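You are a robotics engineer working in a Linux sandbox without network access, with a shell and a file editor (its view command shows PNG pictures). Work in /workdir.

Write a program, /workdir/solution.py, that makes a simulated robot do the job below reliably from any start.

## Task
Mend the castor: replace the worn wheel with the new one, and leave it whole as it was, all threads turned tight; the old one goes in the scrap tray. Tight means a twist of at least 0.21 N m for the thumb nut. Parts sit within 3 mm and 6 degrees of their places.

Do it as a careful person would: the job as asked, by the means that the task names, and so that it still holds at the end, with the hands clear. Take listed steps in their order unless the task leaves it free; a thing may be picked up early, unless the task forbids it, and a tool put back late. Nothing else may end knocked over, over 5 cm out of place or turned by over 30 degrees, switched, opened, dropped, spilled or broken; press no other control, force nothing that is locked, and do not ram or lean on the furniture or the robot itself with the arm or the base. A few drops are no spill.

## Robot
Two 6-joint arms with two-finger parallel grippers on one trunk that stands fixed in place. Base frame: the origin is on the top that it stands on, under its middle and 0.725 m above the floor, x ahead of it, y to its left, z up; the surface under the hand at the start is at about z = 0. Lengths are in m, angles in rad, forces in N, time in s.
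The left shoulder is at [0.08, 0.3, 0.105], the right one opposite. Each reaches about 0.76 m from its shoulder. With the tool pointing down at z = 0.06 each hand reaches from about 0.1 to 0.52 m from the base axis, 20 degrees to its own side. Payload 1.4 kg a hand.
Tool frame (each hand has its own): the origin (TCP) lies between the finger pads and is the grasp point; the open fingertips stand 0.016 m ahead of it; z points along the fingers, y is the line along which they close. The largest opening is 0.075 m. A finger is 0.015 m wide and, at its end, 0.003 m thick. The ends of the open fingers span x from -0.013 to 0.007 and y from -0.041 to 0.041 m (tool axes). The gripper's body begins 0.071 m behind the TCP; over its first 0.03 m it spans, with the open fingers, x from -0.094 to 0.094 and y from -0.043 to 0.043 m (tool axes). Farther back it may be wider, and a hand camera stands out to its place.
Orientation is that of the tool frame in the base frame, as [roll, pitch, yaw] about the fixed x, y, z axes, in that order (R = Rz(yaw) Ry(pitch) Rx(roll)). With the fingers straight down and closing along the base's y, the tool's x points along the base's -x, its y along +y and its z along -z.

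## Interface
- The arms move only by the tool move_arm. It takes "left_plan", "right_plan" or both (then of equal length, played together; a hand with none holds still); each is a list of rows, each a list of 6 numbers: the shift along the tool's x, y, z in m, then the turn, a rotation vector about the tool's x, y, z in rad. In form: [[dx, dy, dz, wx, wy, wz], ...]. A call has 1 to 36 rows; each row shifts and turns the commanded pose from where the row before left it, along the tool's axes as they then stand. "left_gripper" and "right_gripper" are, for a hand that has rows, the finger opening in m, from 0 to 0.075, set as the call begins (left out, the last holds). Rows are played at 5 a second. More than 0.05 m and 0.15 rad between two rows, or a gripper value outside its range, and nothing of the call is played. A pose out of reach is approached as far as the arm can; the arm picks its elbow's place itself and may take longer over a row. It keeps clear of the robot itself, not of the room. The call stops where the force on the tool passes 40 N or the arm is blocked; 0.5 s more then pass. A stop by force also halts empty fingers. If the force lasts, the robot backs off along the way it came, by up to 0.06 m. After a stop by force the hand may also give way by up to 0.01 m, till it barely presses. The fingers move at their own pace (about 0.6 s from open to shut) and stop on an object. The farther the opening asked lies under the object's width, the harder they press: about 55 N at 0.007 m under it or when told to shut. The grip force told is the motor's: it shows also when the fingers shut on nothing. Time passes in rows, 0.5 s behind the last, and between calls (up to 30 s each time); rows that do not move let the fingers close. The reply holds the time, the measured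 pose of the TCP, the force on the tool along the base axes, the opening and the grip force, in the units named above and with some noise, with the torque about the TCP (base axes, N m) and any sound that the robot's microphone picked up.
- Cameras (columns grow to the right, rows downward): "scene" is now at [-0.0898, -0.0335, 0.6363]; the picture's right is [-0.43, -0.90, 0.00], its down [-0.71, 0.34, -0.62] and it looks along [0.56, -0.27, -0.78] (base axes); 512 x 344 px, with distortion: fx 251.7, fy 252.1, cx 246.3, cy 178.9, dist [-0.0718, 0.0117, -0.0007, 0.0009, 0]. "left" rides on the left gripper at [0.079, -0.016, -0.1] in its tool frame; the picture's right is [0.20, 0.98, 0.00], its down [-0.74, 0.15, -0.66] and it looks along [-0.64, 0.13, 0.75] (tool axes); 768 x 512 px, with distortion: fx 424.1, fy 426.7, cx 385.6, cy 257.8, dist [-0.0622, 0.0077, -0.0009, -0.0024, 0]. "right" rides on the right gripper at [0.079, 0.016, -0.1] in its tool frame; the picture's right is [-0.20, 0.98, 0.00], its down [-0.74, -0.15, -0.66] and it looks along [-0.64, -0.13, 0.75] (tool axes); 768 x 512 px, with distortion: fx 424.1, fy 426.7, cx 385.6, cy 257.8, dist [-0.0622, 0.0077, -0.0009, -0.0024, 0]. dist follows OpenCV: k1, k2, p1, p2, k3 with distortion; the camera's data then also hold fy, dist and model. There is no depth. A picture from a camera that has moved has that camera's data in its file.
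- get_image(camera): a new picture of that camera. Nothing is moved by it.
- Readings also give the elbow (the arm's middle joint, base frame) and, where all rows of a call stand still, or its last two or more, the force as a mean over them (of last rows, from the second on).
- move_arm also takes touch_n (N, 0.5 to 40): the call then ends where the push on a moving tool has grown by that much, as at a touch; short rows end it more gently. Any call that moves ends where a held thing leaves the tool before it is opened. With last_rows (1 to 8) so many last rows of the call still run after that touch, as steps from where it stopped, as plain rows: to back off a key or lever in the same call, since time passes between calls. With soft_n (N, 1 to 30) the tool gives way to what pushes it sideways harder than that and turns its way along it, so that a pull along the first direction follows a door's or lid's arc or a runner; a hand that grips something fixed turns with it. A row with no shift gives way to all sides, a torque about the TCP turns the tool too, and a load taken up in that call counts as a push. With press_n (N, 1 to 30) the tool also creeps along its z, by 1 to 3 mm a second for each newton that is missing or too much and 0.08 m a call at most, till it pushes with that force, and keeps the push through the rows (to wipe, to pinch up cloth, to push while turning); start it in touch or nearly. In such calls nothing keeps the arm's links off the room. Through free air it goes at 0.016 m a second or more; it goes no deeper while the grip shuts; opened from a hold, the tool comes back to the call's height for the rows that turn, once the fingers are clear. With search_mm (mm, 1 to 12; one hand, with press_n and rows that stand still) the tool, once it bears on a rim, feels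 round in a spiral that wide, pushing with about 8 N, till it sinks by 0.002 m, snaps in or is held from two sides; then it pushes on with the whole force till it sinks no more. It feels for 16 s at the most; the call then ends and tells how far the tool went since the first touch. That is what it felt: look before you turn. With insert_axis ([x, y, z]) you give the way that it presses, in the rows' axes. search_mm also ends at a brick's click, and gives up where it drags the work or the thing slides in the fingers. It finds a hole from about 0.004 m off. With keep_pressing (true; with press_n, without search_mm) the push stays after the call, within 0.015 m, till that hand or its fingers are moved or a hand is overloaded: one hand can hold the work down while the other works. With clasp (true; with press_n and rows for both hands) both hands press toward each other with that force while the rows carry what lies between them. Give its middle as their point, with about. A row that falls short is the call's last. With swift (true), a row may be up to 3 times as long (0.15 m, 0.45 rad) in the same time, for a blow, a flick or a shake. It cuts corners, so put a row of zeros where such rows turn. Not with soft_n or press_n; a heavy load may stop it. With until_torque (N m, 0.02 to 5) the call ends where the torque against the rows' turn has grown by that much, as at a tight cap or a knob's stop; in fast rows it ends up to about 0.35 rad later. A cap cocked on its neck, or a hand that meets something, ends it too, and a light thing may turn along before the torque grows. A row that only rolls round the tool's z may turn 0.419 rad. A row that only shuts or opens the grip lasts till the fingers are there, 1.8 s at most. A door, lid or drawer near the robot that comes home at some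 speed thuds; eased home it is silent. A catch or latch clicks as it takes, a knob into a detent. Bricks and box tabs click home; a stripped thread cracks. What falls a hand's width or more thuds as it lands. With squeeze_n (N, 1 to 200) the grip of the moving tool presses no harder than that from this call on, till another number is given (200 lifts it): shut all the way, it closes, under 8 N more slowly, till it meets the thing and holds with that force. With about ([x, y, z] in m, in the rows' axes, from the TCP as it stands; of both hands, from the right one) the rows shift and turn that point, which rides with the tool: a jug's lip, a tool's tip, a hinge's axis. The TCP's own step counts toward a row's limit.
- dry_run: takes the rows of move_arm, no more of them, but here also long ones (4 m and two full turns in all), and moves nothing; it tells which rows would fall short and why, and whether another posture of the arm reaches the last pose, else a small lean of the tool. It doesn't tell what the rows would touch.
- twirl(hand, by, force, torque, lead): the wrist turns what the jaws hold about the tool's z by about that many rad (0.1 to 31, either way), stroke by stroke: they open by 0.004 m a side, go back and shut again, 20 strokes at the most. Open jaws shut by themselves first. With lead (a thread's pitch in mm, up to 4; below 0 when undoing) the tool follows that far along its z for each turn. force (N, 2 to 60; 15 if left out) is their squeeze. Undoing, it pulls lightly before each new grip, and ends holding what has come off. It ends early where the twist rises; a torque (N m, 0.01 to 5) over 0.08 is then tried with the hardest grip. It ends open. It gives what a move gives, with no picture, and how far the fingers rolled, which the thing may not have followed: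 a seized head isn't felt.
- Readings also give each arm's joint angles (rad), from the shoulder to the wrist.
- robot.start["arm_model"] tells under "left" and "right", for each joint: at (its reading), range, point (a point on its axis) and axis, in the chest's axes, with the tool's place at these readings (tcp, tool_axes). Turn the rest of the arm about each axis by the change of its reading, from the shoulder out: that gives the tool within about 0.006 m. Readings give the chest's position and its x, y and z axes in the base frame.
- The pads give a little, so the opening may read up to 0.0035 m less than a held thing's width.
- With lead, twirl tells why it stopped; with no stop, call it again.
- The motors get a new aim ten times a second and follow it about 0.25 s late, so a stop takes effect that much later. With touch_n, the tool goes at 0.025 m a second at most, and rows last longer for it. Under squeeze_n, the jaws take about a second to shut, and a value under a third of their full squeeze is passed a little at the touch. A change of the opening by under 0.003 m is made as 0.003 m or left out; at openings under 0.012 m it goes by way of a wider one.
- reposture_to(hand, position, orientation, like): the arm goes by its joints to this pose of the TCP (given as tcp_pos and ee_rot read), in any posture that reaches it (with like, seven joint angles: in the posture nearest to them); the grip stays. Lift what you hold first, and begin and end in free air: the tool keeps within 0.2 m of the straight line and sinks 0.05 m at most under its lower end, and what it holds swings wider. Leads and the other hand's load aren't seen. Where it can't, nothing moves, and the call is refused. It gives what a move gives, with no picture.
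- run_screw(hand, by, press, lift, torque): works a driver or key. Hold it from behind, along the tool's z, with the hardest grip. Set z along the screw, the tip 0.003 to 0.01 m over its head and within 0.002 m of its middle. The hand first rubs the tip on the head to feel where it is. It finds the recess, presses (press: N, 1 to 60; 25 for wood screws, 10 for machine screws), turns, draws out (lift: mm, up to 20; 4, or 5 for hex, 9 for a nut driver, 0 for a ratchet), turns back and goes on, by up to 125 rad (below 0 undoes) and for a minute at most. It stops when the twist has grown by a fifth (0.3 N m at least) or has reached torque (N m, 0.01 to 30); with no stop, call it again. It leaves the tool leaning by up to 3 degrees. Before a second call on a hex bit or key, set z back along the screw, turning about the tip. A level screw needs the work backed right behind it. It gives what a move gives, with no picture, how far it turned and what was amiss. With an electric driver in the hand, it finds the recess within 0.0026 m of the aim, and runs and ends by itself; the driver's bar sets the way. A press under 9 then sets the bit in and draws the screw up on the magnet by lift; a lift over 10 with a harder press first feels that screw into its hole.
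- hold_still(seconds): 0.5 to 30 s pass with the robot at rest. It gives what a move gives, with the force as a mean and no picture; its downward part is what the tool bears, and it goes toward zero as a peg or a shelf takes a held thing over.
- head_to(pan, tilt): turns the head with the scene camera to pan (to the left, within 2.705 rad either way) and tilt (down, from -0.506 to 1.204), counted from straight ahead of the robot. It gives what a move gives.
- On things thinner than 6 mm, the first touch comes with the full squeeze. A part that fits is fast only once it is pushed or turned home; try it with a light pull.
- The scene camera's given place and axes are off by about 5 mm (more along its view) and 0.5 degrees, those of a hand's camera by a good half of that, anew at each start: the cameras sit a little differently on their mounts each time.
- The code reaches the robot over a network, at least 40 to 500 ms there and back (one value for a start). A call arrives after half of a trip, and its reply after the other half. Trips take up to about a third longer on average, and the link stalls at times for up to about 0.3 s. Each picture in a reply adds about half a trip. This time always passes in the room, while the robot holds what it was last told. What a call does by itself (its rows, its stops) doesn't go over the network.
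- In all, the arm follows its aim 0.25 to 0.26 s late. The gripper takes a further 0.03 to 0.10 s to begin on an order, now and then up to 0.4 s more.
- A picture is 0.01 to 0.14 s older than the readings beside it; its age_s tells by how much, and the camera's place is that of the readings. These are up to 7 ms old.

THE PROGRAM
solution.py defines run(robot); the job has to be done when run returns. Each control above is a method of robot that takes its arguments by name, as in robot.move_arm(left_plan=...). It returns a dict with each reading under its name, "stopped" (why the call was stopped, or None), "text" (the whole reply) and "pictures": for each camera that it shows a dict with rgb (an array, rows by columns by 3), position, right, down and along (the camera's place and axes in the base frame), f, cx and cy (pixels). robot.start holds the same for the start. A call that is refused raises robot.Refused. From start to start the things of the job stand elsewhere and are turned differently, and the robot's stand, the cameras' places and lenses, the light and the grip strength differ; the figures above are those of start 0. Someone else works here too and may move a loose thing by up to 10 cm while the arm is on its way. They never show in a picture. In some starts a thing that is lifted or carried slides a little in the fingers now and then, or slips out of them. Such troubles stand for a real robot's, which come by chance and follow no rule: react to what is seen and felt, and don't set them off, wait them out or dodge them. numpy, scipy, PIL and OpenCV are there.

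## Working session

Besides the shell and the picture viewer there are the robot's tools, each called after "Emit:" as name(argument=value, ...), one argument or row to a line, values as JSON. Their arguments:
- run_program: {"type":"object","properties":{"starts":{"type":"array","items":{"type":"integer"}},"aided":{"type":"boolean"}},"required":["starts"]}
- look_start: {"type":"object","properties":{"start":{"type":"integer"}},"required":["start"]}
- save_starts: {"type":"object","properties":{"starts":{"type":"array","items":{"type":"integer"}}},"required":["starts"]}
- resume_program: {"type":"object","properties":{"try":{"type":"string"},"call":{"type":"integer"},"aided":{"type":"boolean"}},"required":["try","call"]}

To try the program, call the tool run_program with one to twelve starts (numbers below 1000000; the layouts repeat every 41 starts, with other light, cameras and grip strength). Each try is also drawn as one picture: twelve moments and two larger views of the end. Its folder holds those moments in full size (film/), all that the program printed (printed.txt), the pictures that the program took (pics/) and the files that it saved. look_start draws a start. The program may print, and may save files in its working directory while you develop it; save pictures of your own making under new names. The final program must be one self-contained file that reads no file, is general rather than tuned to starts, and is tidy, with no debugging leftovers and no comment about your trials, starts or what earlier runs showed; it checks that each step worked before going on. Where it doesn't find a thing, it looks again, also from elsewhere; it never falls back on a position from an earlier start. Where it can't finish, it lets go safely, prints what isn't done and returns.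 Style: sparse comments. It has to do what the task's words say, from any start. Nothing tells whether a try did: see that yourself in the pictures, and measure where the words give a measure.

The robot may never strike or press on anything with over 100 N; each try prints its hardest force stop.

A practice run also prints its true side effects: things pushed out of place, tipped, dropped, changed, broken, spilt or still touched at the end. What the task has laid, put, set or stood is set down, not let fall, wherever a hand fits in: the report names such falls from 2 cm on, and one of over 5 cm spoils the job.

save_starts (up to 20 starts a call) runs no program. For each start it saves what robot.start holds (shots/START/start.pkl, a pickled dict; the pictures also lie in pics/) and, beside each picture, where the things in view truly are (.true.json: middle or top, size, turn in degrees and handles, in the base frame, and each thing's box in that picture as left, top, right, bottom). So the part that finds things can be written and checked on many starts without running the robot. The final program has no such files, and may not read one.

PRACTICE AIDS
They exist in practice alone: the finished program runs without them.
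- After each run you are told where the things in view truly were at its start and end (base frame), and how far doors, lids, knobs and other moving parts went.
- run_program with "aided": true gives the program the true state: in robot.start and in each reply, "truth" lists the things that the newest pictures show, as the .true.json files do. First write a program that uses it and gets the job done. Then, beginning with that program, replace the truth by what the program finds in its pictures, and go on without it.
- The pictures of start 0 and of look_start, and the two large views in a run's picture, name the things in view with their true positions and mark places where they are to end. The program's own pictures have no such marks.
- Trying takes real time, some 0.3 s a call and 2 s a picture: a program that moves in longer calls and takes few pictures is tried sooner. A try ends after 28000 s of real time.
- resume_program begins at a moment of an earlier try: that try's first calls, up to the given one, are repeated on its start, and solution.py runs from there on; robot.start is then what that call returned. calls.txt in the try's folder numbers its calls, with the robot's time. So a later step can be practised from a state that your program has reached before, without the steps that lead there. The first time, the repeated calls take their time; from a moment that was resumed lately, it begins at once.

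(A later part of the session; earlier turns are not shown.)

```bash
cd /workdir && cat sol/b.py sol/c.py
```

```text
# ---------------------------------------------------------------- the things
# The castor's frame: origin on the table under the axle, z up, the holder toward -y.
# A part's frame: origin in the middle of its underside.

def fork_shape():
    s = Shape()
    s.box([-50.2, -165.1, 8.2], [50.2, 39.5, 24.1], 3.7)
    s.box([-23.8, -155.9, 18], [23.8, -128.4, 76.9], 2.5)
    s.box([-19.3, -106.1, 31.4], [19.3, -72.1, 93.6], 2.3)
    s.slab(17.3, -105, 17, 24, 32.6, 10, 1)
    s.ring(11, 37.2, (1, 0), (0, 1))
    s.pole(6, 38, 92)
    for y, top in ((0, 127.6), (-88, 118.7)):
        s.pole(4, 94, top - 1, (0, y))
        s.ring(3, top, (1, 1), (0, 1), (0, y))
    mat = [(-91.1, -456, 8.6), (130.9, -456, 8.6), (130.9, 456, 8.6), (-91.1, 456, 8.6)]
    for k in range(4):
        s.line(mat[k - 1], mat[k], step=8)
    return s


def wheel_shape():
    s = Shape()
    s.ring(18, 44, (1, 0), (0, 1))
    s.pole(18, 30, 44)
    s.ring(12.95, 44)
    s.ring(6.3, 44)
    s.ring(43.85, 35, (-1, 0), (0, 1))
    s.ring(51, 36)
    s.ring(58, 35, (0.15, 1), (1, 0.6))
    s.ring(61.4, 29.4, (1, 0.6), (1, 0), radius=0.3)
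    s.ring(61.4, 14.6, (1, 0), (1, -0.6), radius=0.3)
    s.sector([(18, 0), (46, 15), (46, 29), (18, 30)])
    tyre = [(45.5, 9), (45.5, 35), (57.5, 34.5), (61, 29), (61, 15), (57.5, 9.5)]
    for k in range(16):
        s.sector(tyre, np.array([k, k + 1]) * np.pi / 8)
    return s


def bush_shape(r, bore, height):
    s = Shape(1.5)
    s.ring(r, height, (1, 0), (0, 1))
    s.ring(r, 0, (1, 0), (0, -1))
    s.ring(bore, height)
    s.pole(r, 0, height)
    return s


def cap_shape():
    s = Shape(1.5)
    s.ring(9.05, 0, (1, 0), (0, -1))
    s.ring(9.05, 11.7, (1, 0), (1, 1.5), radius=0.01)
    s.pole(9.05, 0, 11.7)
    s.sector([(9, 11), (5, 14.5)])
    return s


def plate_shape():
    s = Shape()
    s.slab(16.9, -60.9, 60.9, 0, 10, 9.8, 1.1)
    for y in (-44, 44):
        s.ring(4.4, 9.6, at=(0, y))
    return s


def tray_shape():
    s = Shape(4)
    for k, out in enumerate((X, Y, -X, -Y)):
        along = np.cross(Z, out)
        s.line(84.5 * out - 72 * along + 27.5 * Z, 84.5 * out + 72 * along + 27.5 * Z)
        s.ring(12.5, 27.5, at=72 * (out + along)[:2], arc=(k * np.pi / 2, (k + 1) * np.pi / 2))
        s.solid([r * out + t * along + z * Z for r in (80, 84) for t in (-80, 80) for z in (0, 27)])
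    return s


def finger_outline(gap):
    s = Shape(1.8)
    for side in (-1, 1):
        corners = np.array([(-39.76, 0, -30), (-6.9, 0, 15.06), (5.77, 0, 15.31), (5.77, 2.81, 15.31),
                            (6.78, 7.03, -12.83), (7.26, 21.56, -48.82)])
        corners[:, 1] = side * (gap * 500 + corners[:, 1])
        for a, b in zip(corners, corners[1:]):
            s.line(a + 0.7 * unit(b - a), b - 0.7 * unit(b - a), X, X)
    return s


def hand_shape(gap):
    s = Shape()
    sections = [(-7, 6, 2.9, 15.5), (-27.5, 7, 7.1, -13), (-54, 7.5, 22, -49), (-54, 7.5, 23, -75)]
    for side in (-1, 1):
        for pair in zip(sections, sections[1:]):
            s.solid([(x, side * (gap * 500 + y), z) for far, near, thick, z in pair
                     for x in (far, near) for y in (0, thick)])
    s.block([-60, -70, -90], [9, 70, -57])
    return s


def hand_points(gap):
    """Points over the hand's outside, for keeping it clear of things."""
    z = np.arange(15.5, -58, -8)
    far, thick = (np.interp(-z, [-15.5, 13, 49], v) for v in ([-7, -27.5, -54], [3, 7, 22]))
    fingers = [(x, side * (gap * 500 + y), h) for h, f, t in zip(z, far, thick) for side in (-1, 1)
               for x in np.linspace(f, 7, 5) for y in (0, t)]
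    rail = [(x, y, -57) for x in np.linspace(-60, 10, 8) for y in np.linspace(-80, 80, 17)]
    body = [(x, y, -71) for x in np.linspace(-94, 100, 20) for y in np.linspace(-48, 48, 10)]
    return np.array(fingers + rail + body) / 1e3


class Thing:
    """Something that lies on the table. turns: the turns about its axis that look different."""

    def __init__(self, name, shape, radius, height, turns=(0,)):
        self.name, self.shape, self.turns = name, shape, np.array(turns) * DEG
        self.radius, self.height = radius / 1e3, height / 1e3
        self.middle = Z * self.height / 2
        self.pose, self.seated = None, False

    def stances(self):
        """The ways it may lie, likeliest first: its poses over the ground under its middle."""
        return [[pose(rot(Z * turn)) for turn in self.turns]]


class Part(Thing):
    """A part of the castor. tips: how high over its underside the fingertips grip it."""

    def __init__(self, name, shape, radius, height, width, seat, tips, squeeze, turns=(0,)):
        super().__init__(name, shape, radius, height, turns)
        self.width, self.tips, self.squeeze = width / 1e3, tips / 1e3, squeeze
        self.seat = np.array(seat) / 1e3
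        self.free = 0.1187 if seat[1] < -80 else 0.1276
        self.entry = 0.093 if seat[2] < 90 else 0.1187 if seat[1] else self.free
        self.gap = self.width + 0.016
        self.seated, self.proud, self.offset = True, 0, None

    def hold(self, lean):
        """The part's pose in the tool's frame, for a grip that leans outward about the closing line."""
        R = rot(Z * np.pi / 2) @ rot(-Y * lean) @ DOWN
        pads = Z * (self.tips + 0.005 + 0.0064 * abs(np.sin(lean)))
        return inv(pose(R, pads - R @ PADS))


class Wheel(Part):
    def __init__(self, name):
        super().__init__(name, wheel_shape(), 62, 44, 36, (0, 0, 37), 32, 45)

    def stances(self):
        tilts = [rot(rot(Z * a) @ X * 14 * DEG) for a in np.arange(8) * np.pi / 4]
        return super().stances() + [[pose(R, self.middle - R @ self.middle) for R in tilts]]
# ---------------------------------------------------------------- the arms

def heading_of(T):
    """Where a downward tool faces: away from its camera."""
    return bearing(T[:3, 1]) - np.pi / 2


def standing(point, heading):
    """The pose of an upright part whose y axis has this heading."""
    return pose(rot(Z * (heading - np.pi / 2)), point)


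class Arm:
    """Kinematics, a running estimate of the readings' errors, and moves to true poses."""
    JOINTS = [0, 1, 3, 4, 5, 6]
    PLAY = np.array([0.2, 0.1, 0.1, 0.15, 0.2, 0.25]) * DEG

    def __init__(self, job, name):
        self.job, self.name = job, name
        model, chest = job.now['arm_model'][name], np.array(job.now['chest position'])
        self.rest, self.limits = np.array(model['at'])[self.JOINTS], np.array(model['range'])[self.JOINTS]
        self.pivots = np.array(model['point'])[self.JOINTS] + chest
        self.axes = unit(np.array(model['axis'])[self.JOINTS])
        self.home = pose(nearest_rotation(model['tool_axes']), model['tcp'] + chest)
        # joint offsets, shift of the base, and joint play that holds only near where it was seen
        self.error = np.zeros(15)
        self.cov = np.diag(np.r_[np.array([2, 0.7, 0.7, 3, 3, 4]) * DEG, [0.012] * 3, self.PLAY] ** 2)
        self.seen_at = None
        self.mount = None
        self.load = None
        self.descent = []
        self.aim = self.reading()

    def forward(self, q):
        T, axes, pivots = np.eye(4), [], []
        for axis, pivot, angle in zip(self.axes, self.pivots, q - self.rest):
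            axes.append(T[:3, :3] @ axis)
            pivots.append(apply(T, pivot))
            T = T @ twist(np.r_[0, 0, 0, axis * angle], pivot)
        T = T @ self.home
        return T, np.hstack([np.cross(axes, T[:3, 3] - pivots), axes]).T

    def inverse(self, goal, q):
        for _ in range(30):
            T, J = self.forward(q)
            miss = np.r_[goal[:3, 3] - T[:3, 3], log(goal[:3, :3] @ T[:3, :3].T)]
            if np.abs(miss).max() < 2e-5:
                return q
            step = np.linalg.solve(J.T @ J + 1e-5 * np.eye(6), J.T @ miss)
            q = q + step * min(1, 0.4 / np.abs(step).max())
        return None

    def sense(self, what):
        return np.array(self.job.now[f'{self.name}_{what}'])

    def reading(self):
        return pose(Rotation.from_euler('xyz', self.sense('ee_rot')).as_matrix(), self.sense('tcp_pos'))

    def joints(self):
        told = self.sense('joint angles')[self.JOINTS]
        q = self.inverse(self.reading(), told)
        return told if q is None else q

    def play_kept(self, q):
        return np.zeros(6) if self.seen_at is None else np.exp(-np.abs(q - self.seen_at) / 0.15)

    def at(self):
        """Where the tool truly is."""
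        q = self.joints()
        return moved(self.forward(q + self.error[:6] + self.error[9:] * self.play_kept(q))[0], self.error[6:9])

    def solve(self, goal):
        """The joint readings at which the tool truly has this pose."""
        q = self.rest.copy()
        azimuth = self.azimuth(goal[:3, 3])
        q[0], q[5] = azimuth * self.axes[0, 2], wrap(heading_of(goal) - azimuth) * self.axes[5, 2]
        q = self.inverse(moved(goal, -self.error[6:9]), q)
        if q is None:
            return None
        q = q - self.error[:6]
        return q - self.error[9:] * self.play_kept(q)

    def learn(self, seen, noise):
        q = self.joints()
        kept = self.play_kept(q)
        fade = np.r_[np.ones(9), kept]
        before = self.error = self.error * fade
        drift = np.r_[[0] * 6, [1e-8] * 3, self.PLAY ** 2 * (1.25 - kept ** 2)]
        self.cov = self.cov * np.outer(fade, fade) + np.diag(drift)
        self.seen_at = q
        for _ in range(2):
            T, J = self.forward(q + self.error[:6] + self.error[9:])
            H = np.hstack([J, np.eye(6)[:, :3], J])
            miss = np.r_[seen[:3, 3] - T[:3, 3] - self.error[6:9], log(seen[:3, :3] @ T[:3, :3].T)]
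            gain = self.cov @ H.T @ np.linalg.inv(H @ self.cov @ H.T + noise)
            self.error = before + gain @ (miss + H @ (self.error - before))
        self.cov = self.cov - gain @ H @ self.cov

    def azimuth(self, point):
        return bearing(point - self.pivots[0])

    def reaches(self, *goals, margin=0.015):
        for goal in goals:
            q = self.solve(goal)
            if q is None or np.minimum(q - self.limits[:, 0], self.limits[:, 1] - q).min() < margin:
                return False
        return True

    def leaning(self, goal, pivot=None):
        """This pose, leaned outward as far as the wrist needs."""
        pivot = apply(goal, PADS) if pivot is None else pivot
        across = rot(Z * self.azimuth(pivot)) @ Y
        for lean in np.r_[0:8, 8:60:2] * DEG:
            T = twist(np.r_[0, 0, 0, -lean * across], pivot) @ goal
            if self.reaches(T):
                return T
        raise Trouble(f'the {self.name} arm cannot reach {np.round(goal[:3, 3], 2)}')

    def overlook(self, point, distance, yaw=0):
        """A pose that points at this place from above."""
        R = rot(Z * (self.azimuth(point) + yaw)) @ DOWN
        return self.leaning(pose(R, point + Z * distance), point)

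    def play(self, rows, gap=None, **options):
        """Gives why the rows were not played to their end, or None."""
        if gap is not None:
            options[self.name + '_gripper'] = float(gap)
        for first in range(0, len(rows), 36):
            some = rows[first:first + 36]
            reply = self.job.now = self.job.robot.move_arm(**{self.name + '_plan': some}, **options)
            stop = reply['stopped'] or next((key for key in reply if 'reach' in key), None)
            for row in some:
                self.aim = self.aim @ pose(rot(row[3:]), row[:3])
            if stop or 'press_n' in options:
                self.aim = self.reading()
            if self.load and self.lost():
                raise Slipped(f'the {self.load.name} slipped out of the fingers')
            if stop:
                return stop
        return None

    def must(self, stop):
        if stop:
            raise Trouble(f'the {self.name} arm was stopped: {stop}')

    def rows_through(self, path):
        rows, T = [], self.aim
        for goal in path:
            step = inv(T) @ goal
            rows.append([*np.round(step[:3, 3], 4).tolist(), *np.round(log(step[:3, :3]), 3).tolist()])
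            T = T @ pose(rot(rows[-1][3:]), rows[-1][:3])
        return rows

    def go(self, *goals, step=0.04, turn=0.14, trim=False, **options):
        """Move through true poses. With trim, the present lag behind the aim is made up for."""
        q = self.inverse(self.aim, self.joints())
        q = self.joints() if q is None else q
        lag = q - self.joints() if trim else 0
        path = [self.aim]
        for goal in goals:
            end = self.solve(goal)
            if end is None:
                raise Trouble(f'the {self.name} arm cannot reach {np.round(goal[:3, 3], 2)}')
            count, excess = 1, 2
            while excess > 1:
                leg = [self.forward(q + (end + lag - q) * (k + 1) / count)[0] for k in range(count)]
                hops = [inv(a) @ b for a, b in zip(path[-1:] + leg, leg)]
                excess = max(max(np.linalg.norm(h[:3, 3]) / step, np.linalg.norm(log(h[:3, :3])) / turn)
                             for h in hops)
                count = max(count + 1, int(count * excess))
            path, q = path + leg, end + lag
        return self.play(self.rows_through(path[1:]), **options)

    def settle(self, goal, tolerance=0.001):
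        """Go down to this pose and make up for the lag. False if the hand lands on something."""
        push = max(0, self.sense('wrist_force')[2])
        for k in range(3):
            stop = self.go(goal, step=0.004, trim=k > 0)
            miss = (self.at() - goal)[:3, 3]
            if stop or miss[2] > 0.002 and self.sense('wrist_force')[2] > push + 10:
                return False
            if np.abs(miss).max() < tolerance:
                break
        return True

    def shut(self, squeeze):
        self.play([STILL] * 2, 0, squeeze_n=squeeze)

    def open(self, gap):
        self.load = None
        self.play([STILL], gap)

    def lost(self):
        return self.sense('finger_gap') < self.load.width - 0.007

    def holding(self):
        """Where the held part is."""
        return self.at() @ self.load.offset
```

```bash
cd /workdir && cat sol/d.py; cat dev/hook.py
```

```text
# ---------------------------------------------------------------- seeing

class View:
    """A picture with the transform from the base frame to its camera, and what blocks the sight."""

    def __init__(self, pic, T, screens):
        self.pic, self.T, self.screens = pic, T, screens


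class Bench:
    """What is known about the things and the hands, kept up to date by looking."""

    def __init__(self, robot):
        self.robot, self.now = robot, robot.start
        self.arms = self.left, self.right = Arm(self, 'left'), Arm(self, 'right')
        self.fork, self.castor = fork_shape(), None
        nut = bush_shape(14.7, 4.25, 13.75)
        self.cap = Part('cap', cap_shape(), 9, 15, 18, (0, 0, 119), 1.5, 25)
        self.axle_nut = Part('axle nut', nut, 15, 14, 29.5, (0, 0, 104), 2, 28)
        self.rear_nut = Part('rear nut', nut, 15, 14, 29.5, (0, -88, 104), 2, 28)
        self.plate = Part('side plate', plate_shape(), 62, 10, 34, (0, -44, 94), 1.5, 40, range(0, 180, 12))
        self.spacer = Part('spacer', bush_shape(11, 6.35, 12.1), 11, 12, 22, (0, 0, 81), 2, 25)
        self.worn, self.new = Wheel('worn wheel'), Wheel('new wheel')
        self.new.seated = False
        self.tray = Thing('scrap tray', tray_shape(), 100, 28, range(0, 90, 10))
        self.parts = [self.cap, self.axle_nut, self.rear_nut, self.plate, self.spacer, self.worn, self.new]

    def assembly(self, without=None):
        shape = Shape()
        shape.add(self.fork, np.zeros(3))
        for part in self.parts:
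            if part.seated and part is not without:
                shape.add(part.shape, part.seat + Z * part.proud)
        return shape

    def lying(self, without=None):
        return [t for t in [self.tray, *self.parts] if t.pose is not None and t is not without]

    def obstacles(self, without=None):
        return [(self.assembly(without), self.castor)] + [(t.shape, t.pose) for t in self.lying(without)]

    def on_board(self, point):
        """How far this place lies inside the board's edge."""
        x, y, _ = apply(inv(self.castor), point).T
        return np.minimum(0.115 - abs(x - 0.02), 0.46 - abs(y))

    def ground(self, point):
        return np.array([point[0], point[1], 0.0086 if self.on_board(point) > 0 else 0])

    def picture(self, camera):
        return Picture(self.robot.get_image(camera=camera)['pictures'][camera])

    def measure_mount(self, arm, pic):
        """Find the hand camera's place on the hand by the outline of the open fingers."""
        shape, told = finger_outline(0.075), inv(pic.pose) @ arm.reading()
        starts = slide(pic, shape, told, [], np.zeros(3), 50, scales=(0.92, 0.96, 1, 1.04, 1.08))
        slack = [0.004] * 3 + [0.003] * 3
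        fit = max((refine(pic, shape, S, [], np.zeros(3), slack, told) for _, S in starts),
                  key=lambda f: f.hits)
        arm.mount = fit.pose
        return fit.score > 0.5

    def measure_castor(self, pic):
        """Find the castor in a scene picture, starting from what is yellow like its cap."""
        r, g, b = cv2.GaussianBlur(pic.rgb.astype(np.float32), (0, 0), 1).transpose(2, 0, 1)
        yellow = (np.minimum(0.8 * r, g) - b) / (r + g + 60)
        yellow -= cv2.GaussianBlur(yellow, (0, 0), 5)
        rows, columns = np.nonzero(yellow == cv2.dilate(yellow, np.ones((9, 9))))
        shape, centre, spots, starts = self.assembly(), np.array([0, -0.04, 0.08]), [], []
        for k in np.argsort(-yellow[rows, columns])[:60]:
            ray = pic.pose[:3, :3] @ pic.ray((columns[k], rows[k]))
            point = pic.pose[:3, 3] + ray * (0.127 - pic.pose[2, 3]) / min(ray[2], -0.01)
            if 0.1 < point[0] < 0.45 and abs(point[1]) < 0.4:
                spots.append(point * [1, 1, 0])
        for point in spots[:4]:
            for heading in np.arange(0, 360, 8) * DEG:
                T = inv(pic.pose) @ standing(point, heading)
                starts += slide(pic, shape, T, [], centre, 6)[:1]
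        slack, axes = [0.01, 0.01, 0.002, 0.005, 0.005, 0.1], pic.pose[:3, :3].T
        fits = [refine(pic, shape, S, [], centre, slack, axes=axes, widest=2.5)
                for _, S in sorted(starts, key=lambda s: -s[0])[:4]]
        fit = self.fit = max(fits, key=lambda f: f.hits, default=None)
        if fit and fit.score > 0.45:
            T = pic.pose @ fit.pose
            self.castor = standing(apply(T, Z * 0.08) * [1, 1, 0], bearing(T[:3, 1]))
            return View(pic, fit.pose @ inv(self.castor), [])

    def look(self, arm, without=None):
        """Take a hand picture; measure the held part, and the hand's place by the castor."""
        pic, hand = self.picture(arm.name), hand_shape(arm.sense('finger_gap'))
        screens = [(hand, arm.mount, 0.0015)]
        if arm.load:
            self.measure_load(arm, pic, [(hand, arm.mount, 0.0006)])
            screens.append((arm.load.shape, arm.mount @ arm.load.offset, 0.002))
        self.measure_hand(arm, pic, screens, self.assembly(without))
        return View(pic, arm.mount @ inv(arm.at()), screens)

    def measure_load(self, arm, pic, screens):
        part, axes = arm.load, arm.mount[:3, :3]
        up, middle = unit(part.offset[:3, 2] * [1, 0, 1]), apply(part.offset, part.middle) * [1, 0, 1]
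        squared = np.array([-Y, np.cross(Y, up), up]).T
        T = arm.mount @ pose(squared, middle - squared @ part.middle)
        slack = np.array([0.001, 0.0004, 0.001, 0.01, 0.03, 0.01])
        fit = refine(pic, part.shape, T, screens, part.middle, slack, axes=axes, widest=2.5)
        spans = [(0.001, 10), FIXED, (0.001, 10), FIXED, (0.0012 / part.radius, 12 if part.radius > 0.03 else 4), FIXED]
        for start in scan(pic, part.shape, T, screens, part.middle, axes, spans):
            other = refine(pic, part.shape, start, screens, part.middle, slack * [6, 1, 6, 1, 6, 1], T, axes, 2.5)
            if other.hits > 1.12 * fit.hits + 2:
                fit = other
        part.offset, part.fit = inv(arm.mount) @ fit.pose, fit

    def measure_hand(self, arm, pic, screens, shape):
        T, centre, fits = arm.mount @ inv(arm.at()) @ self.castor, (0, -0.04, 0.08), []
        if arm.seen_at is not None:
            fits.append(refine(pic, shape, T, screens, centre, [0.004] * 3 + [0.015] * 3))
        if not fits or fits[0].score < 0.55 and len(visible(pic, shape, T, screens)) > 300:
            reach = 50 if fits else 110
            starts = slide(pic, shape, T, screens, centre, reach, np.arange(-8, 9, 2) * DEG, (0.93, 1, 1.07))
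            fits += [refine(pic, shape, S, screens, centre, [0.01] * 3 + [0.1] * 3) for _, S in starts]
        fit = arm.fit = max(fits, key=lambda f: f.hits, default=Fit(T, None))
        if fit.score > 0.5 and fit.hits > 40:
            camera = self.castor @ inv(fit.pose)
            seen = camera @ arm.mount
            G = np.kron(np.eye(2), camera[:3, :3])
            G[:3, 3:] = np.cross(np.eye(3), seen[:3, 3] - apply(self.castor, centre)) @ camera[:3, :3]
            doubt = 4 + (250 / fit.hits) ** 2
            arm.learn(seen, doubt * G @ fit.cov @ G.T + np.diag([5e-5] * 3 + [5e-4] * 3) ** 2)

    def screens(self, view, thing):
        return view.screens + [(shape, view.T @ T, 0.001) for shape, T in self.obstacles(thing)]

    def best_fit(self, view, thing, starts):
        """The best fit from these pairs of start and prior, if it is good enough."""
        screens, swing, fits = self.screens(view, thing), 0.15 if isinstance(thing, Wheel) else 0.03, []
        for start, prior in starts:
            fit = refine(view.pic, thing.shape, view.T @ start, screens, thing.middle,
                         [0.02, 0.02, 0.003, swing, swing, 0.2], view.T @ prior, view.T[:3, :3])
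            if fit.score > 0.45 and fit.hits > 0.2 * thing.shape.seen(fit.pose)[2].sum():
                fits.append(fit)
        thing.fit = max(fits, key=lambda f: f.hits * f.score, default=None)
        return thing.fit

    def match(self, view, thing, guesses, reach):
        screens, eye, starts = self.screens(view, thing), inv(view.T)[:3, 3], []
        for guess in guesses:
            middle = apply(guess, thing.middle)
            for merit, S in slide(view.pic, thing.shape, view.T @ guess, screens, thing.middle, reach):
                ray = apply(inv(view.T) @ S, thing.middle) - eye
                level = eye + ray * (middle[2] - eye[2]) / ray[2]
                if all(apart(level, t.pose[:3, 3]) > 0.012 for t in self.lying(thing) if t is not self.tray):
                    starts.append((merit, moved(guess, eye + ray - middle), moved(guess, level - middle)))
        return self.best_fit(view, thing, [s[1:] for s in sorted(starts, key=lambda s: -s[0])[:8]])

    def locate(self, view, thing):
        """Measure a lying thing where it is expected."""
        T = view.T @ thing.pose
        step = 4 * np.linalg.norm(T[:3, 3]) / view.pic.f[0]
        spans = [(step, 12), (step, 12), (0.003, 2), FIXED, FIXED, (0.03, 2 * (len(thing.turns) > 1))]
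        starts = [T] + scan(view.pic, thing.shape, T, self.screens(view, thing), thing.middle, view.T[:3, :3], spans)
        fit = self.best_fit(view, thing, [(inv(view.T) @ S, thing.pose) for S in starts])
        if fit:
            thing.pose = inv(view.T) @ fit.pose
        return bool(fit)

    def search(self, view, thing):
        """Look for a thing all over the table in this view."""
        pic, eye, spots = view.pic, inv(view.T), []
        step = 32 if isinstance(thing, Wheel) and pic.size[0] < 600 else 80
        for u in np.arange(step / 2, pic.size[0], step):
            for v in np.arange(step / 2, pic.size[1], step):
                ray = eye[:3, :3] @ pic.ray((u, v))
                point = eye[:3, 3] + ray * (thing.middle[2] - eye[2, 3]) / min(ray[2], -0.01)
                x, y, _ = apply(inv(self.castor), point)
                if -0.3 < x < 0.2 and abs(y) < 0.6 and apart(point, eye[:3, 3]) < 3 * eye[2, 3]:
                    spots.append(self.ground(point))
        best = None
        for stances in thing.stances():
            fit = self.match(view, thing, [moved(S, p) for p in spots for S in stances], step // 2 + 6)
            if fit and (best is None or fit.score > best.score):
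                best = fit
            if best and best.score > 0.7:
                break
        if best:
            thing.pose, thing.fit = inv(view.T) @ best.pose, best
        return bool(best)




# ======== DEV ========
import pickle,sys,time
np.set_printoptions(suppress=True,linewidth=200)
def mm(v): return np.round(np.asarray(v)*1e3,1)+0.
def dg(v): return np.round(np.degrees(v),1)+0.
class D: n=0; truth=None; last=None; dump=True; calls=0
def _axle(j):
    for t in D.truth or []:
        if 'fork' in t['name']: D.ax=np.array([t['centre'][0],t['centre'][1]+.063,0])
    return getattr(D,'ax',j.castor[:3,3])
D.axle=_axle
def extra(now): return [l for l in now['text'].split('\n') if not l.startswith(('stopped','left_','right_','clock','chest','head pan','truth')) and 'joints allow' not in l and 'stops so far' not in l]
def rel(j,p): return mm(np.asarray(p)-j.castor[:3,3])
def _picture(self,camera):
    r=self.robot.get_image(camera=camera); D.truth=r.get('truth'); D.last=r['pictures'][camera]; return Picture(D.last)
Job.picture=_picture
_look=Job.look
def look(self,arm,without=None):
    T0=arm.at(); v=_look(self,arm,without); T=arm.at(); f=arm.fit
    s='L%d %s t%.0f sc %.2f/%d inn %s %s tcp %s'%(D.n,arm.name[0],self.now['clock'],f.score,f.hits,mm((T-T0)[:3,3]),dg(np.linalg.norm(log(T[:3,:3]@T0[:3,:3].T))),rel(self,T[:3,3]))
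    if arm.load: p=arm.load; P=T@p.offset; s+=' | %s %.2f/%d off %s at %s tilt %s'%(p.name,p.fit.score,p.fit.hits,mm(p.offset[:3,3]),rel(self,P[:3,3]),dg(P[:2,2]))
    print(s)
    if D.dump: pickle.dump(dict(pic=D.last,cam=arm.name,truth=D.truth,M=arm.mount,T=v.T,castor=self.castor,gap=float(arm.sense('finger_gap')),load=arm.load and (arm.load.name,arm.load.offset),parts={p.name:(p.seated,p.pose) for p in self.parts},seats={p.name:p.seat+Z*p.proud for p in self.parts},tray=self.tray.pose),open('p%03d.pkl'%D.n,'wb'))
    D.n+=1; return v
Job.look=look
_play=Arm.play
def play(self,rows,gap=None,**o):
    r=_play(self,rows,gap,**o); e=extra(self.job.now)
    if r or e: print('   !',str(r)[:150],e)
    return r
Arm.play=play
def state(a,tag=''):
    j=a.job; T=a.at()
    print(tag,'t%.1f'%j.now['clock'],'tcp',rel(j,T[:3,3]),'part',rel(j,(T@a.load.offset)[:3,3]) if a.load else '','F',a.sense('wrist_force'),'Tq',a.sense('ft_torque'),'gap',a.sense('finger_gap'),'lag',mm((a.aim-a.reading())[:3,3]))
def show(j,*keys):
    for t in D.truth or []:
        if 'centre' in t and any(k in t['name'] for k in keys): print('     truth',t['name'],mm(np.array(t['centre'])-D.axle(j)),t.get('yaw'),t.get('tilt'))
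def save(j,name):
    idx=lambda v:('@part',j.parts.index(v)) if isinstance(v,Part) else ('@arm',v.name) if isinstance(v,Arm) else v
    plain=lambda o:{k:idx(v) for k,v in o.__dict__.items() if not isinstance(v,(Shape,Fit,Job,View)) and k not in('robot','now','parts','arms','tray','nuts','descent','steps')}
    pickle.dump(dict(job=plain(j),left=plain(j.left),right=plain(j.right),parts=[plain(p) for p in j.parts+[j.tray]],n=D.n),open(name+'.state','wb')); print('SAVED',name,j.now['clock'])
def fresh(robot):
    st=robot.start; robot.start=dict(st,arm_model=pickle.load(open('/workdir/shots/0/start.pkl','rb'))['arm_model']); j=Job(robot); return j
def restore(robot,f):
    j=fresh(robot); d=pickle.load(open(f,'rb')); D.n=d['n']
    back=lambda v:(j.parts[v[1]] if v[0]=='@part' else getattr(j,v[1])) if isinstance(v,tuple) and len(v)==2 and isinstance(v[0],str) and v[0][0]=='@' else v
    keep=('width','height','free','tips','squeeze','seat','entry','middle','gap','radius')
    for o,dd in [(j,d['job']),(j.left,d['left']),(j.right,d['right'])]+list(zip(j.parts+[j.tray],d['parts'])): o.__dict__.update({k:back(v) for k,v in dd.items() if k not in keep})
    return j

def _wrap(name,fmt):
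    f=getattr(Job,name)
    def g(self,*a,**k):
        r=f(self,*a,**k)
        try: print(fmt(self,r,*a))
        except Exception as e: print('fmt',name,e)
        return r
    setattr(Job,name,g)
def _th(j,r,v,t): return '   %s %s'%(t.name,'NOT FOUND' if not r else '%.2f/%d at %s tilt %s hd %s'%(t.fit.score if t.fit else -1,t.fit.hits if t.fit else -1,rel(j,t.pose[:3,3]),dg(t.pose[:2,2]),dg(bearing(t.pose[:3,1]))))
_wrap('locate',lambda j,r,v,t:'  loc'+_th(j,r,v,t)); _wrap('search',lambda j,r,v,t:'  search'+_th(j,r,v,t))
_wrap('plan',lambda j,r,p:'PLAN %s %s lean %s at %s yaw %s'%(p.name,r[0].name,dg(tilt(r[1])),rel(j,r[2][:3,3]),dg(wrap(bearing(r[2][:3,1])-r[0].azimuth(r[2][:3,3])))))
_wrap('parking',lambda j,r,a,*_:'PARK none' if r is None else 'PARK %s yaw %s'%(rel(j,r[:3,3]),dg(wrap(bearing(r[:3,1])-a.azimuth(r[:3,3])))))
_wrap('lower',lambda j,r,a,*_:'  lower %s -> %s F %s'%(r,rel(j,a.holding()[:3,3]),a.sense('wrist_force')))
_wrap('lift',lambda j,r,a,*_:'  lift %s -> %s F %s'%(r,rel(j,(a.holding() if a.load else a.at())[:3,3]),a.sense('wrist_force')))
_wrap('pick',lambda j,r,p:'  picked gap %.1f off %s'%(r.sense('finger_gap')*1e3,mm(p.offset[:3,3])))
def yaw(a): T=a.at(); return dg(wrap(heading_of(T)-a.azimuth(T[:3,3])))
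TRACE=False
_wrap('standing_proud',lambda j,r,a,p:'  proud %s %s %.2f/%d'%(p.name,None if r is None else mm(r),p.fit.score,p.fit.hits))
_persist=Job.persist
def persist(j,f,p):
    k=13-len(j.steps); print('STEP',k,f.__name__,p.name,'t%.0f'%j.now['clock'],'real %.0f'%(time.time()-D.t0),'cpu %.0f'%time.process_time()); save(j,'s%d'%k)
    _persist(j,f,p); show(j,p.name.split()[-1])
Job.persist=persist
D.t0=time.time()
_recover=Job.recover
def recover(j,p):
    print('RECOVER',p.name); save(j,'r%d'%D.n); show(j,p.name.split()[-1]); _recover(j,p); show(j,p.name.split()[-1])
Job.recover=recover
def steps(j,first=0,last=13):
    j.steps=j.steps[first:]
    for k in range(first,last): j.persist(*j.steps[0]); del j.steps[0]
    save(j,'end')
```

```bash
cd /workdir && sed -n 1,290p sol/e.py
```

```text
# ---------------------------------------------------------------- the job

HIGH = 0.148
SWING = 105
CLIMB = 0.00125 * 2 * SWING / 360
THREAD = 0.0072
TIGHT = 0.45
YAWS = 0, 30, -30, 60, -60, 72, -72, 90, -90


class Job(Bench):
    def __init__(self, robot):
        super().__init__(robot)
        self.nuts = self.rear_nut, self.axle_nut
        self.busy = None
        self.blocked = []
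        self.steps = [(self.remove, p) for p in (self.cap, self.axle_nut, self.rear_nut, self.plate, self.spacer)]
        self.steps += [(self.scrap, self.worn)]
        self.steps += [(self.fit, p) for p in (self.new, self.spacer, self.plate, *self.nuts, self.cap)]
        self.steps += [(self.check, self.worn)]

    # ---- moving about

    def raised(self, arm, T):
        """This pose, high enough for the hand and its load to pass over the castor."""
        hang = 0.016
        if arm.load:
            hang = arm.load.tips + 0.016 + 0.15 * arm.load.radius
        return arm.leaning(moved(T, Z * max(0, HIGH + hang - T[2, 3])))

    def travel(self, arm, goal, gap=None):
        if self.busy not in (None, arm):
            self.rest(self.busy)
        self.busy, arm.descent, here = arm, [], arm.at()
        if apart(here[:3, 3], goal[:3, 3]) > 0.025 or abs(wrap(heading_of(goal) - heading_of(here))) > 0.5:
            top = self.raised(arm, here)
            if top[2, 3] > here[2, 3] + 0.004:
                low = moved(here, Z * min(0.03, top[2, 3] - here[2, 3]))
                arm.must(arm.go(arm.leaning(low), top, step=0.025))
            arm.must(arm.go(self.raised(arm, goal), gap=gap))
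        arm.must(arm.go(goal, step=0.02, gap=gap))

    def rest(self, arm):
        shoulder = arm.pivots[0]
        self.busy = arm
        self.travel(arm, arm.overlook(shoulder * [1, 1.15, 0] + 0.16 * X, 0.17))
        self.busy = None

    def clear(self, arm, T, part, margin):
        """Whether the hand at this pose keeps off the robot, the leaflet, the board's edge and all things."""
        hand = hand_points(part.gap)
        points, as_read = apply(T, hand), apply(arm.forward(arm.solve(T))[0], hand)
        return (apart(points, 0).min() > 0.07
                and all(apart(as_read, a.pivots[0]).min() > 0.076 + 2 * np.clip(margin, -0.003, 0.007)
                        for a in self.arms)
                and (apply(inv(self.castor), points) @ [1, 0, -0.36]).max() < 0.145
                and (self.on_board(points[points[:, 2] < 0.007]) < -margin).all()
                and not any(shape.holds(place, points, margin) for shape, place in self.obstacles(part)))

    # ---- finding

    def survey(self):
        for arm in self.arms:
            pic = Picture(self.robot.start['pictures'][arm.name])
            for _ in range(3):
                if self.measure_mount(arm, pic):
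                    break
                self.rest(arm)
                pic = self.picture(arm.name)
            else:
                raise Trouble(f'the {arm.name} camera does not show the fingers')
        for arm in self.arms:
            self.rest(arm)
        for pan, down in ((0, 1.0), (-0.4, 1.0), (0.4, 1.0), (0, 0.7)):
            self.now = self.robot.head_to(pan=pan, tilt=down)
            view = self.measure_castor(self.picture('scene'))
            if view:
                break
        else:
            raise Trouble('the castor was not found')
        self.search(view, self.new)
        self.search(view, self.tray)
        for arm, thing in ((self.left, self.new), (self.right, self.tray)):
            hidden = arm.at()[:3, 3]
            self.calibrate(arm)
            self.find(thing, hidden)

    def calibrate(self, arm):
        target = apply(self.castor, (0, -0.03, 0.08))
        target -= 0.03 * unit((target - arm.pivots[0]) * [1, 1, 0])
        good = 0
        for yaw, distance in ((0, 0.14), (-50, 0.12), (50, 0.12), (0, 0.11), (-25, 0.15), (25, 0.15)):
            self.travel(arm, arm.overlook(target, distance if good else max(distance, 0.14), yaw * DEG))
            self.look(arm)
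            good += arm.fit.score > 0.5
            if good == 3:
                return
        raise Trouble(f'the {arm.name} camera does not show the castor')

    def inspect(self, point):
        """A view of this place on the table, from the nearer hand."""
        arm = next((a for a in self.arms if a.load), None)
        arm = arm or min(self.arms, key=lambda a: apart(a.pivots[0], point))
        out = (point - arm.pivots[0]) * [1, 1, 0]
        target = arm.pivots[0] * [1, 1, 0] + unit(out) * np.clip(np.linalg.norm(out) - 0.03, 0.16, 0.45)
        self.travel(arm, self.raised(arm, arm.overlook(target, 0.18)))
        return self.look(arm)

    def find(self, thing, hint=None):
        """Look for a thing where it was last seen, then all over the bench."""
        if thing.pose is not None or hint is None:
            hint = (self.castor if thing.pose is None else thing.pose)[:3, 3]
        places = [apply(self.castor, (x, y, 0)) for x in (-0.13, 0.04) for y in np.linspace(-0.42, 0.42, 7)]
        places = [p for p in places if apart(p, 0) > 0.15]
        for place in [hint] * (thing.pose is not None) + sorted(places, key=lambda p: apart(p, hint)):
            view = self.inspect(place)
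            if thing.pose is not None and self.locate(view, thing) and thing.fit.score > 0.55:
                return
            if self.search(view, thing) and self.locate(self.inspect(thing.pose[:3, 3]), thing):
                return
        thing.pose = None
        raise Trouble(f'the {thing.name} was not found')

    # ---- planning

    def seat(self, part, z=None):
        """The part's pose on its stud."""
        return self.castor @ pose(p=[*part.seat[:2], part.seat[2] + part.proud if z is None else z])

    def serves(self, arm, part, P, offset, rise, margin, spare=0.03):
        """Whether the hand fits around the part at P and can lift it from there."""
        G = P @ inv(offset)
        return arm.reaches(G, moved(G, Z * rise), margin=spare) and self.clear(arm, G, part, margin)

    def facing(self, arm, part, P, offset, rise, margin, spare=0.03, yaws=YAWS):
        """P, turned about its own axis as far as the part's symmetry lets it, to suit the hand. Else None."""
        ahead = arm.azimuth(P[:3, 3]) - bearing(P[:3, 1])
        turns = ahead + np.array(yaws) * DEG
        if part is self.plate:
            turns = sorted((0, np.pi), key=lambda turn: abs(wrap(turn - ahead)))
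        poses = (P @ pose(rot(Z * turn)) for turn in turns)
        return next((Q for Q in poses if self.serves(arm, part, Q, offset, rise, margin, spare)), None)

    def on_stud(self, arm, part, offset, spare):
        rise = part.free + 0.004 - part.seat[2] - part.proud
        return self.facing(arm, part, self.seat(part), offset, rise, -0.004, spare, [0])

    def in_tray(self, arm, offset):
        return self.facing(arm, self.worn, pose(p=self.tray.pose[:3, 3] + Z * 0.004), offset, 0.04, 0)

    def room(self, part, P, margin):
        """Whether the part can lie level and free at P."""
        points = apply(P, part.shape.edges[::4, :3])
        inside = self.on_board(points)
        return ((inside.min() > 0.012 or inside.max() < -0.02)
                and apart(points, self.tray.pose[:3, 3]).min() > self.tray.radius
                and all(apart(P[:3, 3], place) > 0.08 for place in self.blocked)
                and not any(shape.holds(place, points, margin) for shape, place in self.obstacles(part)))

    def parking(self, arm, part, offset):
        """A free place near the castor for a part that is held so. Else None."""
        spots = [self.ground(apply(self.castor, (x, y, 0))) for x in np.arange(-0.2, 0.1, 0.018)
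                 for y in np.arange(-0.42, 0.43, 0.02)]
        spots = [p for p in spots if apart(p, 0) > 0.13 and apart(p, arm.pivots[0]) < 0.52
                 and min(apart(p, a.pivots[0]) for a in self.arms) > 0.19]
        home = self.seat(part)[:3, 3]
        for spot in sorted(spots, key=lambda p: apart(p, home) + 0.3 * apart(p, arm.pivots[0])):
            for yaw in np.array([0, 30, -30, 60, -60]) * DEG:
                Q = standing(spot, arm.azimuth(spot) + yaw)
                if self.room(part, Q, 0.025) and self.serves(arm, part, Q, offset, 0.04, 0.014):
                    return Q

    def plan(self, part):
        """The arm, grip and pose to take a part by: with the least lean that serves both ends of its way.

        Failing that, a lying part is taken in any way, to be put down and gripped anew."""
        start, crowded = self.seat(part) if part.seated else part.pose, []
        demands = [(True, 0.007, 0.14), (True, 0.007, 0.04), (True, 0.002, 0.04), (False, 0.007, 0),
                   (False, 0.002, 0), (True, -0.002, 0.04), (False, -0.002, 0)]
        for direct, margin, spare in demands:
            for lean in np.arange(0, 40, 3) * DEG:
                for arm in sorted(self.arms, key=lambda a: apart(a.pivots[0], start[:3, 3])):
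                    offset = part.hold(lean)
                    on_stud = self.on_stud(arm, part, offset, spare)
                    end = self.in_tray(arm, offset) if part is self.worn else on_stud
                    if arm in crowded or direct and end is None:
                        continue
                    Q = on_stud if part.seated else self.facing(arm, part, start, offset, 0.035, margin)
                    if Q is None:
                        continue
                    to_park = not direct or part.seated and part is not self.worn
                    if to_park and self.parking(arm, part, offset) is None:
                        crowded.append(arm)
                    else:
                        return arm, offset, Q
        raise Trouble(f'no hand can get at the {part.name}')

    # ---- handling

    def alike(self, part, P, Q):
        """P, turned about its own axis as near to Q as the part's symmetry lets it."""
        turn = bearing((inv(P) @ Q)[:3, 0])
        return P @ pose(rot(Z * (np.round(turn / np.pi) * np.pi if part is self.plate else turn)))

    def pick(self, part):
        """Take hold of a part, on its stud or on the table."""
        for _ in range(6):
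            arm, offset, Q = self.plan(part)
            hover = part.height - part.tips + 0.012
            self.travel(arm, arm.leaning(moved(Q @ inv(offset), Z * hover)), part.gap)
            for rise in (0.006, 0) if part.seated else (0.006, 0, None):
                view = self.look(arm)
                if not part.seated:
                    if not self.locate(view, part):
                        self.trace(part, view)
                        break
                    if apart(Q[:3, 3], part.pose[:3, 3]) > 0.012:
                        break
                    Q = self.alike(part, part.pose, Q)
                if rise is not None and not arm.settle(moved(Q @ inv(offset), Z * rise), 0.001 + rise / 4):
                    break
            else:
                arm.shut(part.squeeze)
                if -0.005 < arm.sense('finger_gap') - part.width < 0.002:
                    arm.load, part.offset, part.pose = part, inv(arm.at()) @ Q, None
                    return arm
                arm.open(part.gap)
            arm.go(arm.leaning(moved(arm.at(), Z * hover)), step=0.01)
        raise Trouble(f'the {part.name} could not be gripped')

    def lift(self, arm, height):
        start = arm.at()
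        rises = np.linspace(0, height, int(abs(height) / 0.012) + 2)[1:]
        arm.go(*(arm.leaning(moved(start, Z * rise)) for rise in rises), step=0.005)

    def pull_off(self, arm):
        """Lift the held part off its stud. Tells whether it came off."""
        part = arm.load
        for _ in range(2):
            self.lift(arm, part.free + 0.012 - arm.holding()[2, 3])
            if arm.holding()[2, 3] > part.free + 0.003:
                part.proud = 0
                return True
        return False

    def take(self, part):
        """Pick a part up, and off its stud if it is on it."""
        arm = self.pick(part)
        seated, part.seated = part.seated, False
        self.look(arm)
        if not seated:
            self.lift(arm, 0.02)
        elif not self.pull_off(arm):
            raise Trouble(f'the {part.name} does not come off')
        return arm

    def lower(self, arm, P, low, step, steer=True):
        """Lower the held part along the upright through P. False if it bears before it is at low."""
        top = arm.holding()[2, 3]
        for z in np.linspace(top, low, max(1, round((top - low) / step)) + 1)[1:]:
            goal = arm.leaning(moved(P, Z * (z - P[2, 3])) @ inv(arm.load.offset))
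            lag = (arm.aim - arm.reading())[:3, 3] + 0.3 * (arm.at() - goal)[:3, 3]
            stop = arm.go(moved(goal, steer * np.clip(lag, -0.005, 0.005) * [1, 1, 0]), step=0.004)
            arm.descent.append(((arm.at() - goal)[2, 3], arm.sense('wrist_force')[2]))
            behind, push = arm.descent[-1] - np.median(arm.descent, axis=0)
            if TRACE: print('     z %.1f' % (z * 1e3), rel(self, arm.holding()[:3, 3]), arm.sense('wrist_force'), mm((arm.aim - arm.reading())[:3, 3]))
            if stop or behind > 0.006 or behind > 0.002 and push > 7:
                return False
        return True

    def let_go(self, arm):
        part = arm.load
        arm.go(moved(arm.at(), -0.0005 * Z))
        arm.open(part.gap)
        self.lift(arm, part.height - part.tips + 0.012)

    def set_down(self, arm, Q, hover=0.018):
        part = arm.load
        if Q is None:
            raise Trouble(f'there is no room to put the {part.name} down')
        self.blocked.append(Q[:3, 3])
        self.travel(arm, arm.leaning(moved(Q, Z * hover) @ inv(part.offset)))
        self.look(arm)
        self.lower(arm, Q, Q[2, 3] - 0.016, 0.0025)
        if arm.holding()[2, 3] > Q[2, 3] + 0.009:
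            raise Trouble(f'the {part.name} came down on something')
        self.blocked.pop()
        part.pose = moved(Q, (arm.holding() - Q)[:3, 3] * [1, 1, 0])
        self.let_go(arm)
        view = self.look(arm)
```

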